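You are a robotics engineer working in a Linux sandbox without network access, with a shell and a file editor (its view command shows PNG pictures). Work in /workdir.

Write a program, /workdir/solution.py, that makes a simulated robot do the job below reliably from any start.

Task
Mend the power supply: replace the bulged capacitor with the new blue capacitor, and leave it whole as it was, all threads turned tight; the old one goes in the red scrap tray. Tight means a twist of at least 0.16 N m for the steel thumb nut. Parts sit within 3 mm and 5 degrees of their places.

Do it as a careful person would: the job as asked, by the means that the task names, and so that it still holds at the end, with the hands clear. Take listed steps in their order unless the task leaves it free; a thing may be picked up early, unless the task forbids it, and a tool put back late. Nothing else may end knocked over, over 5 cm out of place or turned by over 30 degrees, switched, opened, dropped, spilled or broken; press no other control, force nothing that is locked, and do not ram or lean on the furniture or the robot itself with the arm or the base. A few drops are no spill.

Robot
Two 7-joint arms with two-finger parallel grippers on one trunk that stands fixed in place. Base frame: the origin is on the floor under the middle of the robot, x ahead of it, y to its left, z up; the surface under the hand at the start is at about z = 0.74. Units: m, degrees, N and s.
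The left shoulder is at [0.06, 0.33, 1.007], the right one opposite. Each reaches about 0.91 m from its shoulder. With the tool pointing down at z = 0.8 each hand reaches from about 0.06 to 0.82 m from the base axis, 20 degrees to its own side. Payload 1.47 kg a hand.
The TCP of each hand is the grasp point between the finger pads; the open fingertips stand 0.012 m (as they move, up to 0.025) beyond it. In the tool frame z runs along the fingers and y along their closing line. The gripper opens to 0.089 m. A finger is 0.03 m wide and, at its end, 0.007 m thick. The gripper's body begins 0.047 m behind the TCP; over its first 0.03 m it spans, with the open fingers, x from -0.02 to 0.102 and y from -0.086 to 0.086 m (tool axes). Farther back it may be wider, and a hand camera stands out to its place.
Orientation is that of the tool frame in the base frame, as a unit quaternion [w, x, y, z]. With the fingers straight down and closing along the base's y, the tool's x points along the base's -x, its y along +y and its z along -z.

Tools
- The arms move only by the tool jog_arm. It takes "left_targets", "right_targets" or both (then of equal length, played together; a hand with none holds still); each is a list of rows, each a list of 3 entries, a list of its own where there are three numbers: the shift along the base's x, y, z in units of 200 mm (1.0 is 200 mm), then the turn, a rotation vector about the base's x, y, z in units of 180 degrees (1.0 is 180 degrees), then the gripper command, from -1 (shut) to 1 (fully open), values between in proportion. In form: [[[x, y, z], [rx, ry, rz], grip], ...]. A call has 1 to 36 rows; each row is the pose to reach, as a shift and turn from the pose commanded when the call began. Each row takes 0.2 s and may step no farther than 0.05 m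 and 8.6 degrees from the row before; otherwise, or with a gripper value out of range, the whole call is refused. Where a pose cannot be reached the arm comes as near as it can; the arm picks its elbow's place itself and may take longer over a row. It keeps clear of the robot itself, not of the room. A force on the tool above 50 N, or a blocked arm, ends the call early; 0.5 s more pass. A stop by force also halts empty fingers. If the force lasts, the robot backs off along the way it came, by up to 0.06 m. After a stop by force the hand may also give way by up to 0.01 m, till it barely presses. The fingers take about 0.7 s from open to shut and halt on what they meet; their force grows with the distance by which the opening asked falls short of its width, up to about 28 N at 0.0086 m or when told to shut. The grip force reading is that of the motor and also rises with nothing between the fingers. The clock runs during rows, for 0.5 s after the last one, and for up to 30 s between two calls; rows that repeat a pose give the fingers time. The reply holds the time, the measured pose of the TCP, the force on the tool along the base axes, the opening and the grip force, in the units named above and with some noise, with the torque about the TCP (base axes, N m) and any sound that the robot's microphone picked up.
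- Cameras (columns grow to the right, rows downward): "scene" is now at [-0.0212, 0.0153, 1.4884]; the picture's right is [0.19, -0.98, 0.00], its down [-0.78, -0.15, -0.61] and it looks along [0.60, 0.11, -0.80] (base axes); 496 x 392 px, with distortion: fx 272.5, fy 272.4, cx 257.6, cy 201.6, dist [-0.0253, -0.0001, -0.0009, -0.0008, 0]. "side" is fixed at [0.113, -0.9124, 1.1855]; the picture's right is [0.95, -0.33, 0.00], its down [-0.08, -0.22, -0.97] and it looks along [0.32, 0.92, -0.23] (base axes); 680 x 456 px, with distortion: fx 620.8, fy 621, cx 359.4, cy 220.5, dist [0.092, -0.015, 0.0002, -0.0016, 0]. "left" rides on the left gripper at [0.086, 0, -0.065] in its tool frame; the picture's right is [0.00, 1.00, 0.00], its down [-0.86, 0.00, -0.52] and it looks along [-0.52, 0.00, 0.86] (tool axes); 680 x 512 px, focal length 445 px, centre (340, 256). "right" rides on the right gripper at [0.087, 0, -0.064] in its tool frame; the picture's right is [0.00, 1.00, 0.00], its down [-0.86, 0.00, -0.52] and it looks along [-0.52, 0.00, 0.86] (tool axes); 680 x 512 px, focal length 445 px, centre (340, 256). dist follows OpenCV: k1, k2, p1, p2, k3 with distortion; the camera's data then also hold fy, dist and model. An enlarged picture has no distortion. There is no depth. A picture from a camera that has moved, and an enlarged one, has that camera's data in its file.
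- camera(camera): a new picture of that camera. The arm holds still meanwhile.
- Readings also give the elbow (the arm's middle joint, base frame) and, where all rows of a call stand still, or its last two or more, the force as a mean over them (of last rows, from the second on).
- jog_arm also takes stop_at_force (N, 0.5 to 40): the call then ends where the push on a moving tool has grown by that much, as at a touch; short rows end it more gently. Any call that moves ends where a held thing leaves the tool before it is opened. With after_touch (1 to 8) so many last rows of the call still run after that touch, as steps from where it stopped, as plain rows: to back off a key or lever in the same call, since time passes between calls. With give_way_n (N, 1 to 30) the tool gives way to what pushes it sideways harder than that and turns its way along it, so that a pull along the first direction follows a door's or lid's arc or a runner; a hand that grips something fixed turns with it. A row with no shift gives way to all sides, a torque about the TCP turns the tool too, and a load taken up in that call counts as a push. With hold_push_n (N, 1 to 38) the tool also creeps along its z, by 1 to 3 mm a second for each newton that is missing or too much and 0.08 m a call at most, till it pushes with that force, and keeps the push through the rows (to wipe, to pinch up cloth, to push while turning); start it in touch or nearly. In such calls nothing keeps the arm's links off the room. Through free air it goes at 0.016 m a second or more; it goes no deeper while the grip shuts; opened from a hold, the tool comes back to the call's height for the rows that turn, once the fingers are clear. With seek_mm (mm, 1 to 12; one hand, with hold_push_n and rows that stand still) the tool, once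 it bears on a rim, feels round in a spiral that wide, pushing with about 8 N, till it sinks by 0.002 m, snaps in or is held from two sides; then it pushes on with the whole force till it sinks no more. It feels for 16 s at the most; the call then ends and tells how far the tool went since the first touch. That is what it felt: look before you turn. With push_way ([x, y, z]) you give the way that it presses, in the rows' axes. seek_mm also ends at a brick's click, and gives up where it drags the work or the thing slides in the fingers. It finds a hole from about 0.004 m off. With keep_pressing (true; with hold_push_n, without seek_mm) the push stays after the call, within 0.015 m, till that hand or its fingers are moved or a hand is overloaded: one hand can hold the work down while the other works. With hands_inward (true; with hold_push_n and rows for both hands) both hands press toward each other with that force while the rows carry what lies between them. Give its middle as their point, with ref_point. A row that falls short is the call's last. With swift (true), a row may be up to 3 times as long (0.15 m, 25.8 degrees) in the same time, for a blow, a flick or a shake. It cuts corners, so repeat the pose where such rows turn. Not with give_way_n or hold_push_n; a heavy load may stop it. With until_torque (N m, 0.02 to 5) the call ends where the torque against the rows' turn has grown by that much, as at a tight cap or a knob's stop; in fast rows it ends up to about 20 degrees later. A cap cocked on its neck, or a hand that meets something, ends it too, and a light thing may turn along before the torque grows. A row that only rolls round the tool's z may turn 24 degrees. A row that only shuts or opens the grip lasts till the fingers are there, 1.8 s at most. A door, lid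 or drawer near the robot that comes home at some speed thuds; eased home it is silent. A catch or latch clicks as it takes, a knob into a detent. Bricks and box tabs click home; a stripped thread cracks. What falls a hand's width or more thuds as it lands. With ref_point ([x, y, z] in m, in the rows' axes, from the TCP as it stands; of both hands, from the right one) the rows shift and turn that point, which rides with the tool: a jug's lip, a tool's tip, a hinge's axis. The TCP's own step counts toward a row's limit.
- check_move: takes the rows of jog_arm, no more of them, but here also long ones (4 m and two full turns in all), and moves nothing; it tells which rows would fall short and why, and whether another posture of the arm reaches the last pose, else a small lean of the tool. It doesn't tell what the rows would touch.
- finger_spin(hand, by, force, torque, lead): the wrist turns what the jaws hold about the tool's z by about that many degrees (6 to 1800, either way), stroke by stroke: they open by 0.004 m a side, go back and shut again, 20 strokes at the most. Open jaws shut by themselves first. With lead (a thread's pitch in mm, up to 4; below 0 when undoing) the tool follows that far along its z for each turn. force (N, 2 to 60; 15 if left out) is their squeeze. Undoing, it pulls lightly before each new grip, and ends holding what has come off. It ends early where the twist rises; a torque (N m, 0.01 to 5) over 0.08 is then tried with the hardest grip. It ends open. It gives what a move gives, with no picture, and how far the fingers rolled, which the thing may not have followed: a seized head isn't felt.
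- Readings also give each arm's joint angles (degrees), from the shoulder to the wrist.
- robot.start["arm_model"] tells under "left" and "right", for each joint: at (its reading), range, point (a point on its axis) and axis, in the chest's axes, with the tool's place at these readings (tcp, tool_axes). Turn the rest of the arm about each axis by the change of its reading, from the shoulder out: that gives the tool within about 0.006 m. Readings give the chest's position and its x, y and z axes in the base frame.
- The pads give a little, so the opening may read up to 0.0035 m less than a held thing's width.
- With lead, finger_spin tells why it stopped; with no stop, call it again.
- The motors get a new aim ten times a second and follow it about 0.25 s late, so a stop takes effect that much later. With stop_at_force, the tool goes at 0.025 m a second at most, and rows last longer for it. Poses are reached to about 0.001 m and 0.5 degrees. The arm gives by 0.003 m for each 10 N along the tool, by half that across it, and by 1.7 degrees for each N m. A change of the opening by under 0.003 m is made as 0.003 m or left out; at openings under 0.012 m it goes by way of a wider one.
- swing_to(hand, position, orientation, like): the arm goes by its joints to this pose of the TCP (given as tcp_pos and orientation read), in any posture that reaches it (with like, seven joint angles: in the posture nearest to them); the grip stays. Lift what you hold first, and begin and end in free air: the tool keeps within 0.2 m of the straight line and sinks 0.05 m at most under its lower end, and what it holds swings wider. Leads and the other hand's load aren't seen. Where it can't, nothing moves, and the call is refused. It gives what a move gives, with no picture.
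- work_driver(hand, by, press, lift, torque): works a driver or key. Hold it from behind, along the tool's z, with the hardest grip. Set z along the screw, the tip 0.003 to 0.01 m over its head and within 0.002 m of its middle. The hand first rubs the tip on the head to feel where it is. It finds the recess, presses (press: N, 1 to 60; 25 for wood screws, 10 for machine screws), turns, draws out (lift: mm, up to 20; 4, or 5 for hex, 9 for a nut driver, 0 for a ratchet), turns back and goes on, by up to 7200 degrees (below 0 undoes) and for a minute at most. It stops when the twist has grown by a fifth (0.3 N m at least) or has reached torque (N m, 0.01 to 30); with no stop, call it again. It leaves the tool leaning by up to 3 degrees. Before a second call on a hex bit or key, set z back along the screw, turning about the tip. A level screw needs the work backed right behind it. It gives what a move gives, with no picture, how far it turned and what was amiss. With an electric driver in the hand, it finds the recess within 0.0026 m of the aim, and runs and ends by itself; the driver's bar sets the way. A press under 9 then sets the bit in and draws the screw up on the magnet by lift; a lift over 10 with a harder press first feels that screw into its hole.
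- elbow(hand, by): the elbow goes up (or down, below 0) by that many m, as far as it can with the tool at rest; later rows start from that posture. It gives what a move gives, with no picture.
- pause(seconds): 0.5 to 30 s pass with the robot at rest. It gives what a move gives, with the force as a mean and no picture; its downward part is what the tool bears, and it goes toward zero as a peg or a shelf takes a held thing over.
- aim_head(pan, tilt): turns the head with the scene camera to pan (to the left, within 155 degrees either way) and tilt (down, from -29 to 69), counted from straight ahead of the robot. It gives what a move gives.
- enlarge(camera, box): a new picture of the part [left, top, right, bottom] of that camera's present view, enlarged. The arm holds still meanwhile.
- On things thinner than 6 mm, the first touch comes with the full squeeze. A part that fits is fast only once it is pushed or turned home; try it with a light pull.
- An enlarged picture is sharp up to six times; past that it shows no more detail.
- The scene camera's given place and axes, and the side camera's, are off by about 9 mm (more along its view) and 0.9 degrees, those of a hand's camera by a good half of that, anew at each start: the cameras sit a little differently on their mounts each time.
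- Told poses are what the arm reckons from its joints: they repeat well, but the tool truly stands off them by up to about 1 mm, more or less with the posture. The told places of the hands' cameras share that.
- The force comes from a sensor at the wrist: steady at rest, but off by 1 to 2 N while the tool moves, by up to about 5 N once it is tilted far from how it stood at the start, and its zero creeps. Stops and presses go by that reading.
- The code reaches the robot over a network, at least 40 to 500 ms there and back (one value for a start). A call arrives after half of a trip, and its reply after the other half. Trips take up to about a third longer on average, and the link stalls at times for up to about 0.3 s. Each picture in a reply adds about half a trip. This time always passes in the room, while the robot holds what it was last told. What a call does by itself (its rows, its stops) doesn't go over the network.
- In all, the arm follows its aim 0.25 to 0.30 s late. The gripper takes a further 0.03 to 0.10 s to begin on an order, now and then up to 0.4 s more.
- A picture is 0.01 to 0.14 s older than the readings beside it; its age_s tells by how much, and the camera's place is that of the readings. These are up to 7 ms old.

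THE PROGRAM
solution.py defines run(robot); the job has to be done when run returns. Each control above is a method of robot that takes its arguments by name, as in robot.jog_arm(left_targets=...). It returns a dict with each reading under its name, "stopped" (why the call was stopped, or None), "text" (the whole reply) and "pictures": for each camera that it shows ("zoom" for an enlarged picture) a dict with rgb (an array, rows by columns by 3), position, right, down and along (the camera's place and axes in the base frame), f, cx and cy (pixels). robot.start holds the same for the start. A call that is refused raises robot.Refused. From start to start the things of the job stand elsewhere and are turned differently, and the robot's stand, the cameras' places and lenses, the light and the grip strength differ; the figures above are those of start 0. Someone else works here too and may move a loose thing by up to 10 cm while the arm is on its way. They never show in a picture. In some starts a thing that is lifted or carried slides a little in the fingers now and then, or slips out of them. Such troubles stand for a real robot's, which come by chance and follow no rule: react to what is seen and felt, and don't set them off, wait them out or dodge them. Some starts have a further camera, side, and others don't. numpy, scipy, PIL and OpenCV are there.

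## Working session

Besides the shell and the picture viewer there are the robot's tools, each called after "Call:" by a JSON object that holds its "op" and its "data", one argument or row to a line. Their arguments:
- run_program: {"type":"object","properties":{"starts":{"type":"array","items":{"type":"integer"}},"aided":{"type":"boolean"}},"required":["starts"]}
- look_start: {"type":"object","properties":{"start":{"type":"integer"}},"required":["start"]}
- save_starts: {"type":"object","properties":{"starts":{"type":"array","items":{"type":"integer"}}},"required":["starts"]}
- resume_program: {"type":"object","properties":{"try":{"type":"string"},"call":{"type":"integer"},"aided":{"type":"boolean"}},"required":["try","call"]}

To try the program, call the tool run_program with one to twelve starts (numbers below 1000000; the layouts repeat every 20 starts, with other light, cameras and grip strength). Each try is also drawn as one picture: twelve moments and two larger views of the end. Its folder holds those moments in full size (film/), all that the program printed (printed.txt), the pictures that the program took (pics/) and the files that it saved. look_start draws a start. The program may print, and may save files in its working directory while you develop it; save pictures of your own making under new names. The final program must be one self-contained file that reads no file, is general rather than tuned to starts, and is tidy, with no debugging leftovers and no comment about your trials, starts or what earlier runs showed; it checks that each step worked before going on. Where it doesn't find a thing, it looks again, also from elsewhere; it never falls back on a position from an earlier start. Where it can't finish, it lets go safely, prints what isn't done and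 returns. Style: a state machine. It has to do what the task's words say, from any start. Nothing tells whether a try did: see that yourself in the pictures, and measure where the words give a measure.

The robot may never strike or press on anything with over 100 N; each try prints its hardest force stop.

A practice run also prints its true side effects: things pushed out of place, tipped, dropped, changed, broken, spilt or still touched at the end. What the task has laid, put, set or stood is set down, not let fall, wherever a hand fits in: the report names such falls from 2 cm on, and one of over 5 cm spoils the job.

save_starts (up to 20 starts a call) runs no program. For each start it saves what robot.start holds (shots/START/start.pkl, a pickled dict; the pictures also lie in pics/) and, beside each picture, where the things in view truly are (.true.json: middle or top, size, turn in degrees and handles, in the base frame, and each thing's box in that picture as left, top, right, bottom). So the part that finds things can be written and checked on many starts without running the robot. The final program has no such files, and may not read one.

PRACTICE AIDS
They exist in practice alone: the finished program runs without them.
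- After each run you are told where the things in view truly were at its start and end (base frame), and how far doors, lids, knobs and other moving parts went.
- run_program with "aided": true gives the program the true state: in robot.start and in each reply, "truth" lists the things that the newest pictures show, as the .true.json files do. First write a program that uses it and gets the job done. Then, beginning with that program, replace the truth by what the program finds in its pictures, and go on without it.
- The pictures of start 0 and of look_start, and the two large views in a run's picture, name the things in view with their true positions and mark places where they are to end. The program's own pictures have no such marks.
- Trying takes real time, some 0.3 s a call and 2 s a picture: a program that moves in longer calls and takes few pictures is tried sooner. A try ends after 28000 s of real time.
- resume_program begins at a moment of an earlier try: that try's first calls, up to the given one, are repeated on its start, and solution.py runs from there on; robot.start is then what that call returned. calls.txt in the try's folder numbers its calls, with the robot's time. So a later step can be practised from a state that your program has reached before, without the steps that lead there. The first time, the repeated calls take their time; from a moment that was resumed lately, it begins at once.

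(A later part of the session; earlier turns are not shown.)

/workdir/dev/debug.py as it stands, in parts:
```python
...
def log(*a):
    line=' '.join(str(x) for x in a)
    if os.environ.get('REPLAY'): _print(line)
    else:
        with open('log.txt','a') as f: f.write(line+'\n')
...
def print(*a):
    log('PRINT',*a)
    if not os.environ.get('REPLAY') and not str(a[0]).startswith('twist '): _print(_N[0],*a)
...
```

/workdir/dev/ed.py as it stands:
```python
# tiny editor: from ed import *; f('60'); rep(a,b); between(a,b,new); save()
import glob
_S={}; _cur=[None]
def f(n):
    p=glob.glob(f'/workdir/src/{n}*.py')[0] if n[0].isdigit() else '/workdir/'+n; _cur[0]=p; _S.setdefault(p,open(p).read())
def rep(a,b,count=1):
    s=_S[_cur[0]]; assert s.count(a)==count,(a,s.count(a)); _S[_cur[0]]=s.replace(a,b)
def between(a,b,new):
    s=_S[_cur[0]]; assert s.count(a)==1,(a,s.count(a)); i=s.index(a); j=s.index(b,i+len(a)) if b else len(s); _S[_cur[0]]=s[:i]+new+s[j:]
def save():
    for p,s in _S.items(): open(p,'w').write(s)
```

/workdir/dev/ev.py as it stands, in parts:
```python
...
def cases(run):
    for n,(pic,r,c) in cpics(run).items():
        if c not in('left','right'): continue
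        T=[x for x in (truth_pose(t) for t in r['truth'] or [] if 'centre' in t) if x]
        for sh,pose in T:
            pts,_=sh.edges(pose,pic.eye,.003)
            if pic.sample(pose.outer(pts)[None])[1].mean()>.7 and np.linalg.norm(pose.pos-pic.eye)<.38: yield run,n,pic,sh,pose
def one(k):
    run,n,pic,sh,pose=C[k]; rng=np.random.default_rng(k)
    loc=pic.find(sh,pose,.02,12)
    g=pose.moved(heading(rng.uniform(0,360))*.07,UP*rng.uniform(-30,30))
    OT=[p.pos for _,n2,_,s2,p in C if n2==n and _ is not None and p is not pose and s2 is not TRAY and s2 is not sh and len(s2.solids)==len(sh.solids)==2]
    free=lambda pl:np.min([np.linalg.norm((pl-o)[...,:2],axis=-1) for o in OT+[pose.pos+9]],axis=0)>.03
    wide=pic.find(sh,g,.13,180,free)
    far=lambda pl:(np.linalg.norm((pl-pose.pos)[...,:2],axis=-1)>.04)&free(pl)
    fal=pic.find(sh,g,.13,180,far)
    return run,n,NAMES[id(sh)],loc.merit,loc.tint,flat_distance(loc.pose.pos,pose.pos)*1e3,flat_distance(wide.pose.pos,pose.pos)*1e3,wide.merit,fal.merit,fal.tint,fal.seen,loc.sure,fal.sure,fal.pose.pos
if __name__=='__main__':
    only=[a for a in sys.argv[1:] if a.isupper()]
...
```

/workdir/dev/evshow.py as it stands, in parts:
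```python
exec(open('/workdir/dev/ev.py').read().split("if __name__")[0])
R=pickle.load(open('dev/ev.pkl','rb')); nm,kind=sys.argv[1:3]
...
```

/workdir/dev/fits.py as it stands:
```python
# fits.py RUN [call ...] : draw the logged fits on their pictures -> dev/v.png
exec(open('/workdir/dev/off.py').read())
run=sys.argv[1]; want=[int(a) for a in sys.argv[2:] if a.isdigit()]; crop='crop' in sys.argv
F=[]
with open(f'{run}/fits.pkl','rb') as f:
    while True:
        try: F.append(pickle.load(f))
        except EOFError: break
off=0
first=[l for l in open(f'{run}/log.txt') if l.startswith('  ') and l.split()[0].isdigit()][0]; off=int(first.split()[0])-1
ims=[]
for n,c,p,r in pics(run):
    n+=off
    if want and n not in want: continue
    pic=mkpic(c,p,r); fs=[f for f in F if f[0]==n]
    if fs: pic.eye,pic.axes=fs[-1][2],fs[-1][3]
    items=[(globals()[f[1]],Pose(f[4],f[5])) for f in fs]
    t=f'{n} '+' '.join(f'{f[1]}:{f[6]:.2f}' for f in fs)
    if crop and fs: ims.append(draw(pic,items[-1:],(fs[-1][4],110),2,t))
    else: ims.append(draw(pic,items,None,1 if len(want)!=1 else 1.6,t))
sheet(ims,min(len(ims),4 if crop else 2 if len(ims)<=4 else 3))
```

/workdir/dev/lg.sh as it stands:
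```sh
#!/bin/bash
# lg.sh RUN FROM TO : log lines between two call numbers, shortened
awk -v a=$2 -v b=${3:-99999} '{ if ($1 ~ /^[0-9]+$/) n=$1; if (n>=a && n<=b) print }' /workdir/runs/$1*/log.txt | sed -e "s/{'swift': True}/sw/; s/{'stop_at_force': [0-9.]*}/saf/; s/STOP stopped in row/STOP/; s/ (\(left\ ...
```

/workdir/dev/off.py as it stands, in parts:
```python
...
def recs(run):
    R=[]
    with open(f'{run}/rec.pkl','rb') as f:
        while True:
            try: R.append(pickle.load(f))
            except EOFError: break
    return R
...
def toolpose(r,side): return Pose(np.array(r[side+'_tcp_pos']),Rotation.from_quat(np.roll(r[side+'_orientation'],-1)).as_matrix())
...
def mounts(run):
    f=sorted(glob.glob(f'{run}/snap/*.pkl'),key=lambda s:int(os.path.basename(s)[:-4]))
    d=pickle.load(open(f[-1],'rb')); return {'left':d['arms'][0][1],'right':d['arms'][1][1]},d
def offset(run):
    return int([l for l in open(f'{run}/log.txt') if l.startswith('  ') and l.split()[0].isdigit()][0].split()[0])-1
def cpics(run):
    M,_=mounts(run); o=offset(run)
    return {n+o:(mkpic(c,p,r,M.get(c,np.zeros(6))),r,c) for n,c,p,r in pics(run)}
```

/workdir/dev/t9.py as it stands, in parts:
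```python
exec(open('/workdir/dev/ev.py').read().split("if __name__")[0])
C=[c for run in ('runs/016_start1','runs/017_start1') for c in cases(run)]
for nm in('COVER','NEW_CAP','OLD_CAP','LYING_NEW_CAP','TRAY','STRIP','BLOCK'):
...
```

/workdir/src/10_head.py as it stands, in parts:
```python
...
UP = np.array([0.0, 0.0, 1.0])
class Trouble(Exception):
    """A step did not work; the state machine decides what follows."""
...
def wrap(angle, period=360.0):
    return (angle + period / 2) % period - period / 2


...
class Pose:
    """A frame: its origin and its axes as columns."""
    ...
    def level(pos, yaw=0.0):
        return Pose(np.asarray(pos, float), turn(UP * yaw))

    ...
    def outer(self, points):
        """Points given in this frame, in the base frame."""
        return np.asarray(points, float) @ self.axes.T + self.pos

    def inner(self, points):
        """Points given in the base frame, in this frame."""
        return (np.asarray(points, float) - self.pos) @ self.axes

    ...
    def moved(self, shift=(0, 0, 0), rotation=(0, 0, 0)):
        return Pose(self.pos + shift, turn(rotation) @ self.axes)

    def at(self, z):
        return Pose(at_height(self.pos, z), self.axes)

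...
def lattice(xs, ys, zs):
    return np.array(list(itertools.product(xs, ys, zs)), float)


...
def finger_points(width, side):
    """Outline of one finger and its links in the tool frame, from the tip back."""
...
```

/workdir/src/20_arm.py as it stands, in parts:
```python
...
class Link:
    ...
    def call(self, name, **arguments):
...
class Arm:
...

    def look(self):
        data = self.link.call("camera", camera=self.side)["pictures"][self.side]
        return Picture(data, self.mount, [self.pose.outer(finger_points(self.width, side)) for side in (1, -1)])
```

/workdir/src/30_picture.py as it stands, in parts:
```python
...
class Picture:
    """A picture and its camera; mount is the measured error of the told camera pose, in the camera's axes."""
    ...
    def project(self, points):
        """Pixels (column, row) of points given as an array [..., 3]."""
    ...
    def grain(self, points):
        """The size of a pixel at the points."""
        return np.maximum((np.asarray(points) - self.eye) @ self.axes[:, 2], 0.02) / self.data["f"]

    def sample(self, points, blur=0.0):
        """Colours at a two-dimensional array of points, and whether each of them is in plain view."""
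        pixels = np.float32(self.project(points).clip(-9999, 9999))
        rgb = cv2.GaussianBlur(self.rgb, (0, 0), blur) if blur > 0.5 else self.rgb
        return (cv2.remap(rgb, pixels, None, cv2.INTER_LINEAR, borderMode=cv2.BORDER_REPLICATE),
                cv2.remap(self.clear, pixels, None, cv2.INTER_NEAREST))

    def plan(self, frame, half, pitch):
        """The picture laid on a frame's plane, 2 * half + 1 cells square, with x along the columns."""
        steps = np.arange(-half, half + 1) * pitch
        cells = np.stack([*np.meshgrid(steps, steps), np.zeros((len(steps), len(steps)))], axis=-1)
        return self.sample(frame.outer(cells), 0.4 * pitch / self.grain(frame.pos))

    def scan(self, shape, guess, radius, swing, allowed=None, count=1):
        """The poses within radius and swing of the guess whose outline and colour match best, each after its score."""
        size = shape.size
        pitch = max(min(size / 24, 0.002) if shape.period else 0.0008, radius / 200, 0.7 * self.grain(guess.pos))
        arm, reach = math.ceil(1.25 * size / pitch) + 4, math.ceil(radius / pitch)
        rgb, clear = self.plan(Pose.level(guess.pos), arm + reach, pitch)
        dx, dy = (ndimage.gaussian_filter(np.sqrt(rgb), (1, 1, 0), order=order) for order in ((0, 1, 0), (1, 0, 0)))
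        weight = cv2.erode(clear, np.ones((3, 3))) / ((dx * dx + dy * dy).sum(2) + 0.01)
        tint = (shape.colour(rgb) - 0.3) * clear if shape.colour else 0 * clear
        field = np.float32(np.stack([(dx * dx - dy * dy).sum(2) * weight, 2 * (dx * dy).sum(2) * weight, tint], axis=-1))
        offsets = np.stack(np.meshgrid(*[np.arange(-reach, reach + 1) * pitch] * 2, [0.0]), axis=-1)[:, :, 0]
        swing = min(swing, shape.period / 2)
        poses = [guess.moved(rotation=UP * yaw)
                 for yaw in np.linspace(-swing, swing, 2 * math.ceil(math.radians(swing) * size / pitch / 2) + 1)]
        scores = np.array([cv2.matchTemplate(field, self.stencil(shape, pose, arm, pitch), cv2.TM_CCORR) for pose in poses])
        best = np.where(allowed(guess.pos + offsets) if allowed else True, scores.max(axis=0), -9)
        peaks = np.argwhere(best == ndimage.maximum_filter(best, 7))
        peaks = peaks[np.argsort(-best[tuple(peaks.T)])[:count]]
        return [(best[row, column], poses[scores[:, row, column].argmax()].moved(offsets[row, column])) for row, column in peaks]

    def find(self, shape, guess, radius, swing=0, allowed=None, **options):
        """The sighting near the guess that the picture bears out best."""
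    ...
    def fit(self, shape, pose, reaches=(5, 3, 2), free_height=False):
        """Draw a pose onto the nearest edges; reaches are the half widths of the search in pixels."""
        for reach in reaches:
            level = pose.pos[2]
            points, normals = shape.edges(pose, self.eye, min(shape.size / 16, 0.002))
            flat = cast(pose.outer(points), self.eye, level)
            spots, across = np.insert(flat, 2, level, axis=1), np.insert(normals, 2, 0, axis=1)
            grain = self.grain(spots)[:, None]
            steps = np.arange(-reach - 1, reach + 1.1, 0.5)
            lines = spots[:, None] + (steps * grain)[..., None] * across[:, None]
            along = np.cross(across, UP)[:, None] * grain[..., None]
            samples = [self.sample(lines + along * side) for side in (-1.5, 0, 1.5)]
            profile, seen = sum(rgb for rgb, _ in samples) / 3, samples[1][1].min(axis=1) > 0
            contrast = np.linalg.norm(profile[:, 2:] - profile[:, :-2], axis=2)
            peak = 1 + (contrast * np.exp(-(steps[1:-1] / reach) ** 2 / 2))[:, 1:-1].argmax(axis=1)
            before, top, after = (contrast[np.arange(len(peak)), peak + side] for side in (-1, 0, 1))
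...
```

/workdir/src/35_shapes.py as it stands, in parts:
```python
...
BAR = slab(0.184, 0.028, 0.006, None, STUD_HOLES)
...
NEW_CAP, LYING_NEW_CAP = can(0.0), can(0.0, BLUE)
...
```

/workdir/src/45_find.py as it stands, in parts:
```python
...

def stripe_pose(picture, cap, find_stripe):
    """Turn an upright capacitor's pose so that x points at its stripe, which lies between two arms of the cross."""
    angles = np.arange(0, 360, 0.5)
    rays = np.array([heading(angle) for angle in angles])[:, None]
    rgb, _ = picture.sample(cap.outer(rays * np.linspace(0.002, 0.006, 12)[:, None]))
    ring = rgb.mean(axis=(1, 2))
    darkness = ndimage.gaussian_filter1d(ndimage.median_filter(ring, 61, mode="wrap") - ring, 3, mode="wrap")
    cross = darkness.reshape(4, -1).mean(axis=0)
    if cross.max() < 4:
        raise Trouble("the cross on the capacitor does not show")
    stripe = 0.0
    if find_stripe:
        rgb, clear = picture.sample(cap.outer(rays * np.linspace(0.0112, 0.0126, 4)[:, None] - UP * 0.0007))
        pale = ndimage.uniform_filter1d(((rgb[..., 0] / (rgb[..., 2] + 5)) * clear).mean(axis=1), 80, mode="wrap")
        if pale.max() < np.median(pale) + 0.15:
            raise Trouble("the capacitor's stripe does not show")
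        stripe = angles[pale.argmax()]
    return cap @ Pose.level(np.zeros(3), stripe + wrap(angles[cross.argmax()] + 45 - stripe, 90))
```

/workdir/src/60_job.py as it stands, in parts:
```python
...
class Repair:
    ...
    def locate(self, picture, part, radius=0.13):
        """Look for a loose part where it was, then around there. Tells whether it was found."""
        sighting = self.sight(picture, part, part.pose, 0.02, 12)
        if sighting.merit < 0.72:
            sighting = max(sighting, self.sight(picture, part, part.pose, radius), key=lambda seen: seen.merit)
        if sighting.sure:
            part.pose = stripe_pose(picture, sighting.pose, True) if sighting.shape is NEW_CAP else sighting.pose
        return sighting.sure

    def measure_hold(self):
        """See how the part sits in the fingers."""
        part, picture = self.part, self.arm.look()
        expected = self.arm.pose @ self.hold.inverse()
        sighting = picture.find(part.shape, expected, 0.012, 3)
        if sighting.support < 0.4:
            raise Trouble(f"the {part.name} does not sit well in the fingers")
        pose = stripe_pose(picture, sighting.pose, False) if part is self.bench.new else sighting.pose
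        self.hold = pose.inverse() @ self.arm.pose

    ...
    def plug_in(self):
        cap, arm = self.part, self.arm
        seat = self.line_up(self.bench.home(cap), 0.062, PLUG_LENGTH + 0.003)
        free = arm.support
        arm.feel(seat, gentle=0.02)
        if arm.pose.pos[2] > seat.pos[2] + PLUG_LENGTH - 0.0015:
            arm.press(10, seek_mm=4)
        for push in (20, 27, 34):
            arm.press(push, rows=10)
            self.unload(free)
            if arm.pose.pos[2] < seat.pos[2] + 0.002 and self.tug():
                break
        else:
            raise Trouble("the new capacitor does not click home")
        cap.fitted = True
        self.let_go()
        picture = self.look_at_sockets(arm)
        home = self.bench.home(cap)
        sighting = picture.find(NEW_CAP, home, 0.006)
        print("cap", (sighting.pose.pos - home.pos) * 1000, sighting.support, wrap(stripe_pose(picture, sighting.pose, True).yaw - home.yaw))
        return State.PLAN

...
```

```bash
cd /workdir && dev/lg.sh 018 161 190; python3 dev/fits.py runs/018_start1 $(grep " camera" runs/018_start1/log.txt | awk '$1>=163 && $1<=190 {print $1}' | head -4)
```

```text
 161 t=406.7 l n=8 d=[ 32.7 -316.2 8.2] r=19.8 sw p=[ 0.3924 -0.2442 0.8579] y=60.2 l=[0.1 0.2] F=[0.4, -0.7, -0.2] Tz=-0.01 w=0.0404 g=0.1 J7=-52 
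 162 camera 'left'
 fit NEW_CAP pic162 r=0.02 [ 0.3924 -0.244 0.794 ] d=[ 0.5 -0.1 0. ] yaw=150.03 sup=0.70 seen=1.00 tint=1.00 OK 0.2s
 fit LYING_NEW_CAP pic162 r=0.07 [ 0.4119 -0.215 0.7535] d=[20. 28.9 0. ] yaw=141.84 sup=0.41 seen=1.00 tint=0.27 no 0.7s
 fit NEW_CAP pic162 r=0.13 [ 0.3924 -0.244 0.794 ] d=[ 0.5 -0.1 0. ] yaw=150.03 sup=0.70 seen=1.00 tint=1.00 OK 1.5s
 fit LYING_NEW_CAP pic162 r=0.18 [ 0.4119 -0.215 0.7535] d=[20. 28.9 0. ] yaw=141.84 sup=0.41 seen=1.00 tint=0.27 no 1.0s
 163 t=415.0 l n=12 d=[ 0.3 0. -64.5] r=11.6 saf p=[ 0.3926 -0.2444 0.7939] y=48.7 l=[0.2 0.1] F=[-0.2, -0.6, 0.1] Tz=0.01 w=0.0404 g=0.1 J7=-62 
 164 t=416.0 l n=1 d=[0. 0. 0.] r=0.0 p=[ 0.3927 -0.2444 0.7943] y=48.7 l=[0.2 0.1] F=[-0.3, -0.7, 0.3] Tz=0.0 w=0.0268 g=27.7 J7=-62 
 165 t=417.5 l n=4 d=[ 0. 0. 30.] r=0.0 p=[ 0.3924 -0.2446 0.824 ] y=48.7 l=[0.2 0.1] F=[-0.1, -0.6, -0.5] Tz=-0.01 w=0.0268 g=28.0 J7=-62 
== plug_in new capacitor (call 165, t=418)
 166 t=421.3 l n=16 d=[153.2 308.9 76.4] r=41.6 p=[0.5461 0.0652 0.9001] y=90.1 l=[0.4 0.2] F=[0.1, -0.4, 0.1] Tz=0.01 w=0.0268 g=27.9 J7=-59 
 167 camera 'left'
 fit NEW_CAP pic167 r=0.01 [0.5472 0.0649 0.8998] d=[ 1.1 -0.3 0. ] yaw=179.95 sup=0.47 seen=0.46 tint=1.00 no 0.1s
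 168 t=424.8 l n=6 d=[ -1.2 0.1 -49. ] r=4.0 saf p=[0.5445 0.065 0.8513] y=94.3 l=[-0.1 0.1] F=[-0.4, -0.4, -0.3] Tz=0.02 w=0.0268 g=27.6 J7=-54 
 169 t=427.0 l n=12 d=[ 0. -0. -13.] r=0.0 saf p=[0.5445 0.0656 0.8456] y=94.3 l=[-0.1 0.1] F=[-0.1, 0.2, -0.1] Tz=0.01 w=0.0268 g=27.7 J7=-54 STOP 8
 170 t=429.6 l n=10 d=[0. 0. 0.] r=0.0 {'hold_push_n': 20} p=[0.545 0.0654 0.8375] y=94.3 l=[-0. 0.3] F=[-10.1, 6.3, 19.4] Tz=-0.01 w=0.0268 g=27.6 J7=-54 heard: snap
 171 t=430.5 l n=1 d=[0. 0. 5.9] r=0.0 p=[0.5449 0.0654 0.8375] y=94.3 l=[-0. 0.3] F=[-5.3, 3.5, 8.8] Tz=-0.02 w=0.0268 g=27.8 J7=-54 
 172 t=431.3 l n=1 d=[0. 0. 2.7] r=0.0 p=[0.5449 0.0655 0.8375] y=94.5 l=[0.1 0.2] F=[-3.7, 2.6, 5.4] Tz=-0.01 w=0.0268 g=27.8 J7=-54 
 173 t=432.1 l n=1 d=[0. 0. 1.7] r=0.0 p=[0.5448 0.0655 0.8375] y=94.5 l=[-0. 0.2] F=[-2.0, 1.7, 1.8] Tz=-0.01 w=0.0268 g=28.1 J7=-54 
 174 t=432.9 l n=1 d=[0. 0. 0.6] r=0.0 p=[0.5448 0.0655 0.8375] y=94.5 l=[-0. 0.2] F=[-1.3, 1.6, 0.2] Tz=0.01 w=0.0268 g=27.3 J7=-54 
 175 t=434.4 l n=4 d=[0. 0. 2.] r=0.0 p=[0.5447 0.0654 0.8376] y=94.5 l=[0.1 0.1] F=[-0.3, 1.8, -4.4] Tz=0.01 w=0.0268 g=28.0 J7=-54 
 176 t=436.3 l n=1 d=[0. 0. 0.] r=0.0 p=[0.5448 0.0654 0.8377] y=94.3 l=[-0. 0.2] F=[-0.4, -1.3, 0.3] Tz=0.0 w=0.0324 g=0.1 J7=-54 
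 177 t=437.3 l n=1 d=[0. 0. 0.] r=0.0 p=[0.5448 0.0655 0.8376] y=94.3 l=[-0. 0.2] F=[-0.4, -1.2, 0.3] Tz=0.01 w=0.0404 g=0.1 J7=-54 
 178 t=438.7 l n=4 d=[ 0.1 0. 52. ] r=0.0 p=[0.545 0.0652 0.8913] y=94.3 l=[-0. 0.2] F=[-0.5, -0.4, 0.1] Tz=0.01 w=0.0404 g=0.1 J7=-55 
 179 t=440.1 l n=1 d=[ 0.7 4.3 21.5] r=4.4 sw p=[0.5452 0.0689 0.9124] y=90.0 l=[0.2 0.2] F=[-0.2, -0.7, -0.2] Tz=0.0 w=0.0888 g=0.0 J7=-59 
 180 camera 'left'
 fit NEW_CAP pic180 r=0.01 [0.5453 0.0644 0.838 ] d=[-0.4 -0.3 0. ] yaw=-179.97 sup=0.86 seen=1.00 tint=1.00 OK 0.0s
PRINT cap [-0.3518 -0.2933 0. ] 0.8581729026684634 4.0
== fetch clamp bar (call 180, t=440)
 181 t=442.9 l n=9 d=[-214.2 -196.1 -82.5] r=15.0 sw p=[ 0.331 -0.1276 0.8299] y=104.8 l=[0.2 0. ] F=[0.0, -0.6, 0.1] Tz=-0.01 w=0.0416 g=0.1 J7=-10 
 182 camera 'left'
 fit BAR pic182 r=0.02 [ 0.3299 -0.1198 0.746 ] d=[ 0.6 -0.9 0. ] yaw=-75.01 sup=0.71 seen=0.60 tint=1.00 OK 0.1s
 fit BAR pic182 r=0.13 [ 0.3299 -0.1198 0.746 ] d=[ 0.6 -0.9 0. ] yaw=-75.01 sup=0.71 seen=0.60 tint=1.00 OK 1.2s
 183 t=448.9 l n=12 d=[ 0.7 -0.7 -70.5] r=0.0 saf p=[ 0.3319 -0.1279 0.7641] y=104.8 l=[0.2 0. ] F=[-0.6, -0.6, 0.7] Tz=0.02 w=0.0416 g=0.1 J7=-7 STOP 11
 184 t=449.8 l n=1 d=[0. 0. 1.6] r=0.0 p=[ 0.3316 -0.1281 0.7651] y=104.8 l=[0.2 0. ] F=[-0.6, -0.5, -0.1] Tz=0.02 w=0.0416 g=0.0 J7=-7 
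 185 t=451.0 l n=1 d=[0. 0. 0.] r=0.0 p=[ 0.3319 -0.1282 0.7662] y=104.8 l=[ 0. -0.] F=[-0.4, -0.3, 1.8] Tz=-0.01 w=0.0279 g=27.9 J7=-8 
 186 t=452.5 l n=4 d=[ 0. 0. 30.] r=0.0 p=[ 0.3319 -0.1276 0.7958] y=104.8 l=[0.2 0. ] F=[-0.1, -0.4, -1.2] Tz=0.0 w=0.0279 g=27.7 J7=-8 
== put_on clamp bar (call 186, t=452)
 187 t=456.1 l n=14 d=[213.9 183.9 102.7] r=15.0 p=[0.5458 0.0562 0.8979] y=89.8 l=[0. 0.2] F=[-0.2, -0.4, -1.0] Tz=-0.01 w=0.0279 g=28.4 J7=-58 
 188 camera 'left'
 fit BAR pic188 r=0.01 [0.5424 0.064 0.8777] d=[-3.4 -0.8 0. ] yaw=-89.05 sup=0.25 seen=0.14 tint=1.00 no 0.1s
PRINT put_on: the clamp bar does not sit well in the fingers
== recover clamp bar (call 188, t=456)
 189 t=457.4 l n=2 d=[ 0. 0. 20.] r=0.0 p=[0.5458 0.0562 0.9182] y=89.8 l=[-0.1 0.2] F=[0.0, -0.7, -1.0] Tz=0.0 w=0.0279 g=28.2 J7=-58 
== park clamp bar (call 189, t=457)
 190 t=461.1 l n=11 d=[-206.2 -195.9 -126.9] r=15.0 p=[ 0.3399 -0.1398 0.7916] y=74.9 l=[-0.4 -0. ] F=[-0.3, -0.6, -0.6] Tz=0.0 w=0.0279 g=28.1 J7=-36 
```

View /workdir/dev/v.png

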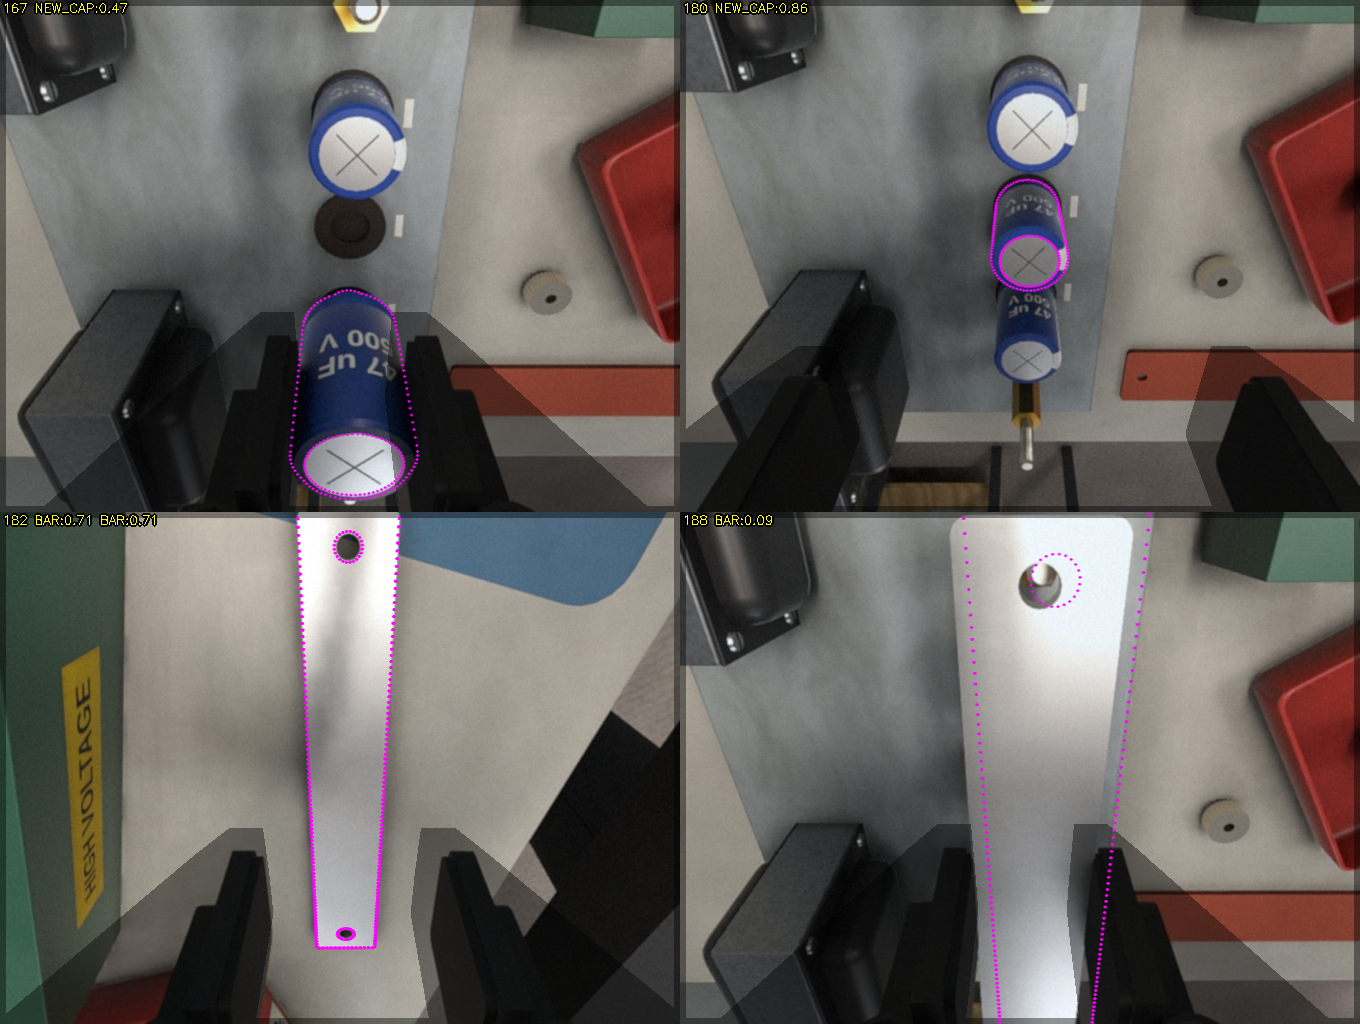

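```bash
cd /workdir && PYTHONPATH=dev python3 - <<'E'
from ed import *
f('30')
rep("grain = self.grain(spots)[:, None]","grain = np.maximum(self.grain(spots), min(reach, 5) * 1e-4)[:, None]")
rep("pitch = max(min(size / 24, 0.002) if shape.period else 0.0008, radius / 200,","pitch = max(min(size / 24, 0.002, radius / 12) if shape.period else 0.0008, radius / 200,")
f('45')
between("def stripe_pose",None,'''def cross_pose(picture, cap):
    """An upright capacitor's pose as the cross on its top gives it, turned by as little as fits."""
    pitch, arm, reach = 0.0002, 32, 12
    grey = picture.plan(cap, arm + reach, pitch)[0].mean(axis=2)
    darkness = np.float32(np.log((cv2.morphologyEx(grey, cv2.MORPH_CLOSE, np.ones((9, 9))) + 5) / (grey + 5)))
    x, y = np.meshgrid(*[np.arange(-arm, arm + 1)] * 2)
    angles, scores = np.arange(-45, 45, 0.5), []
    for cos, sin, _ in map(heading, angles + 45):
        lines = np.exp(-np.minimum(abs(x * cos + y * sin), abs(x * sin - y * cos)) ** 2 / 2) * (np.hypot(x, y) < arm)
        scores.append(cv2.matchTemplate(darkness, np.float32(lines), cv2.TM_CCOEFF_NORMED))
    index, row, column = np.unravel_index(np.argmax(scores), np.shape(scores))
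    if scores[index][row, column] < 0.45:
        raise Trouble("the cross on the capacitor does not show")
    return cap @ Pose.level([(column - reach) * pitch, (row - reach) * pitch, 0], angles[index])


def stripe_pose(picture, cap):
    """An upright capacitor's pose with x toward its stripe, which lies between two arms of the cross."""
    cap = cross_pose(picture, cap)
    sides = [cap @ Pose.level([0, 0, -0.0004], angle) for angle in (0, 90, 180, 270)]
    paleness = [np.median(picture.sample(side.outer(lattice((0.0112, 0.0118), np.linspace(-0.002, 0.002, 7), (0,)))[None])[0][..., 0])
                for side in sides]
    if max(paleness) < 1.1 * sorted(paleness)[-2]:
        raise Trouble("the capacitor's stripe does not show")
    return sides[int(np.argmax(paleness))].at(cap.pos[2])
''')
f('20')
rep('''    def look(self):
        data = self.link.call("camera", camera=self.side)["pictures"][self.side]
        return Picture(data, self.mount, [self.pose.outer(finger_points(self.width, side)) for side in (1, -1)])''','''    def look(self, past_fingers=True):
        data = self.link.call("camera", camera=self.side)["pictures"][self.side]
        return Picture(data, self.mount, [self.pose.outer(finger_points(self.width, side)) for side in (1, -1) if past_fingers])''')
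f('60')
rep("stripe_pose(picture, sighting.pose, True) if","stripe_pose(picture, sighting.pose) if")
rep("stripe_pose(picture, sighting.pose, False)","cross_pose(picture, sighting.pose)")
rep("stripe_pose(picture, sighting.pose, True).yaw","stripe_pose(picture, sighting.pose).yaw")
f('dev/ev.py')
rep("for _,n2,_,s2,p in C if n2==n and _ is not None and","for r2,n2,_,s2,p in C if n2==n and r2==run and")
save()
E
cat > dev/t10.py <<'E'
exec(open('/workdir/dev/ev.py').read().split("if __name__")[0])
import re
for run,n in(('runs/017_start1',167),('runs/018_start1',167)):
    pic,r,c=cpics(run)[n]; T=toolpose(r,c); pic=Picture(pic.data,mounts(run)[0][c]); print('tcp px',pic.project(T.pos))
    for fh in(False,True):
        s=pic.find(NEW_CAP,Pose.level(T.pos,T.yaw+180+90),.012,free_height=fh); q=cross_pose(pic,s.pose)
        print(fh,T.inner(s.pose.pos)*1e3,round(s.support,2),T.inner(q.pos)*1e3,wrap(q.yaw-T.yaw,90))
P=cpics('runs/018_start1')
for n in (188,202,216,230,244):
    pic,r,c=P[n]; T=toolpose(r,c)
    for pic in (pic,Picture(pic.data,mounts(run)[0][c])):
      for fh in(False,True):
        s=pic.find(BAR,Pose.level(T.outer([.008*-1,0,.0202]),T.yaw),.012,3,free_height=fh); print(n,fh,T.inner(s.pose.pos)*1e3,round(wrap(s.pose.yaw-T.yaw,180),2),round(s.support,2),round(s.seen,2))
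out=[]
for run in('runs/016_start1','runs/017_start1'):
  for _,n,pic,sh,pose in cases(run):
    if sh is NEW_CAP:
        s=pic.find(sh,pose.moved(rotation=UP*100),.02)
        try: out.append((n,round(wrap(stripe_pose(pic,s.pose).yaw-pose.yaw)),round(np.linalg.norm(pose.pos-pic.eye),2)))
        except Trouble as e: out.append((n,str(e)[4:10],round(np.linalg.norm(pose.pos-pic.eye),2)))
print(*[f'{a}:{b}@{c}' for a,b,c in out])
E
python3 dev/t10.py
```

```text
tcp px [359.029  471.1278]
False [ 1.8306 -1.07   -0.0104] 0.62 [ 2.0306 -1.07   -0.0115] 0.0
True [ 1.3594 -1.0935  0.6627] 0.59 [ 0.9594 -1.0935  0.6649] 0.0
tcp px [358.8774 467.832 ]
False [ 0.6037 -1.0379 -0.0087] 0.48 [ 0.2037 -1.0379 -0.0058] -0.5
True [ 1.9227 -1.0539 -1.1074] 0.65 [ 1.9227 -1.0539 -1.1074] -0.5
188 False [-8.9493  4.1787 20.2118] 3.38 0.35 0.23
188 True [-8.6206  4.2252 18.2932] 3.74 0.32 0.2
188 False [-8.0211 -0.81   20.1977] -0.13 0.64 0.14
188 True [-7.9899 -0.8164 20.0451] -0.13 0.62 0.14
202 False [-9.3792  3.7876 20.1815] 3.24 0.23 0.23
202 True [-9.3151  3.9578 19.3936] 3.4 0.25 0.24
202 False [-8.587  -0.3991 20.1978] 0.01 0.66 0.14
202 True [-8.5214 -0.4418 19.8841] -0.01 0.67 0.14
216 False [-9.0741  3.4251 20.1936] 2.9 0.25 0.17
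216 True [-9.0922  3.4403 20.3085] 2.9 0.25 0.17
216 False [-8.3609 -0.23   20.1998] 0.02 0.69 0.14
216 True [-8.3194 -0.2413 19.9759] 0.01 0.66 0.14
230 False [-9.346   3.3592 20.2095] 2.98 0.28 0.27
230 True [-9.1328  4.0306 16.8403] 3.43 0.3 0.24
230 False [-8.7496 -0.4333 20.1988] 0.31 0.51 0.14
230 True [-8.348  -0.4855 18.7842] 0.11 0.65 0.14
244 False [-8.0195  3.2042 20.1955] 2.93 0.32 0.14
244 True [-7.4795  3.6074 17.2917] 3.39 0.37 0.14
244 False [-8.0654 -0.6999 20.2009] -0.01 0.69 0.14
244 True [-8.0383 -0.7074 20.0537] -0.01 0.68 0.14
175:0@0.26 177:-1@0.29 192:0@0.25 194:-1@0.3 198:0@0.34 204:-1@0.38 206:0@0.26 210:-1@0.34 230:-1@0.28 241:-1@0.31 258:0@0.28 260:0@0.3 263:-1@0.3 266:-1@0.3 269:-1@0.3 272:-1@0.3 162:-1@0.15 175:0@0.15 177:-1@0.24 179:-1@0.34 181:-1@0.33 189:0@0.32 206:0@0.15 208:-1@0.24 210:-1@0.33 212:-1@0.33 219:0@0.32 236:0@0.15 238:-1@0.24 240:-2@0.33 242:-1@0.33 249:-1@0.32 253:0@0.31 256:0@0.31 259:0@0.31 262:0@0.31 265:0@0.32
```

```bash
cd /workdir && cat > dev/t11.py <<'E'
exec(open('/workdir/dev/off.py').read())
for run in('runs/017_start1','runs/018_start1'):
  R=recs(run); o=offset(run)
  print([k for k in R[167-o-1][2]], R[167-o-1][2]['text'][:200])
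  last=None; out=[]
  for i,(n,kw,r) in enumerate(R):
    if 'left_tcp_pos' in r: last=r
    if n=='camera' and kw['camera']=='left':
        p=r['pictures']['left']; T=toolpose(last,'left'); out.append(np.r_[T.inner(p['position'])*1e3,p.get('age_s',0)])
  print(np.array(out)[:12].round(2))
E
python3 dev/t11.py
```

```text
['stopped', 'text', 'taken', 'truth', 'pictures'] taken
[[ 86.69  -0.2  -64.78   0.02]
 [ 86.36  -0.49 -64.39   0.03]
 [ 86.18  -0.81 -65.23   0.03]
 [ 87.14  -1.   -64.29   0.05]
 [ 86.65   0.65 -64.65   0.02]
 [ 86.95  -0.12 -66.53   0.04]
 [ 86.8    0.64 -64.77   0.04]
 [ 87.     0.86 -64.54   0.04]
 [ 87.1    0.56 -64.7    0.03]
 [ 86.86   0.35 -64.45   0.05]
 [ 87.39   0.53 -64.56   0.02]
 [ 86.81   0.43 -64.63   0.03]]
['stopped', 'text', 'taken', 'truth', 'pictures'] taken
[[ 86.47  -0.68 -64.53   0.03]
 [ 86.85  -0.9  -64.72   0.03]
 [ 86.82  -0.82 -64.95   0.02]
 [ 86.76  -0.65 -64.34   0.02]
 [ 86.7   -0.76 -64.5    0.04]
 [ 86.59  -0.8  -64.8    0.05]
 [ 86.77  -0.24 -64.21   0.02]
 [ 86.95  -0.61 -64.71   0.03]
 [ 86.39   0.01 -64.58   0.03]
 [ 86.7   -0.68 -64.81   0.05]
 [ 86.6   -0.37 -64.6    0.03]
 [ 87.13   0.12 -64.76   0.02]]
```

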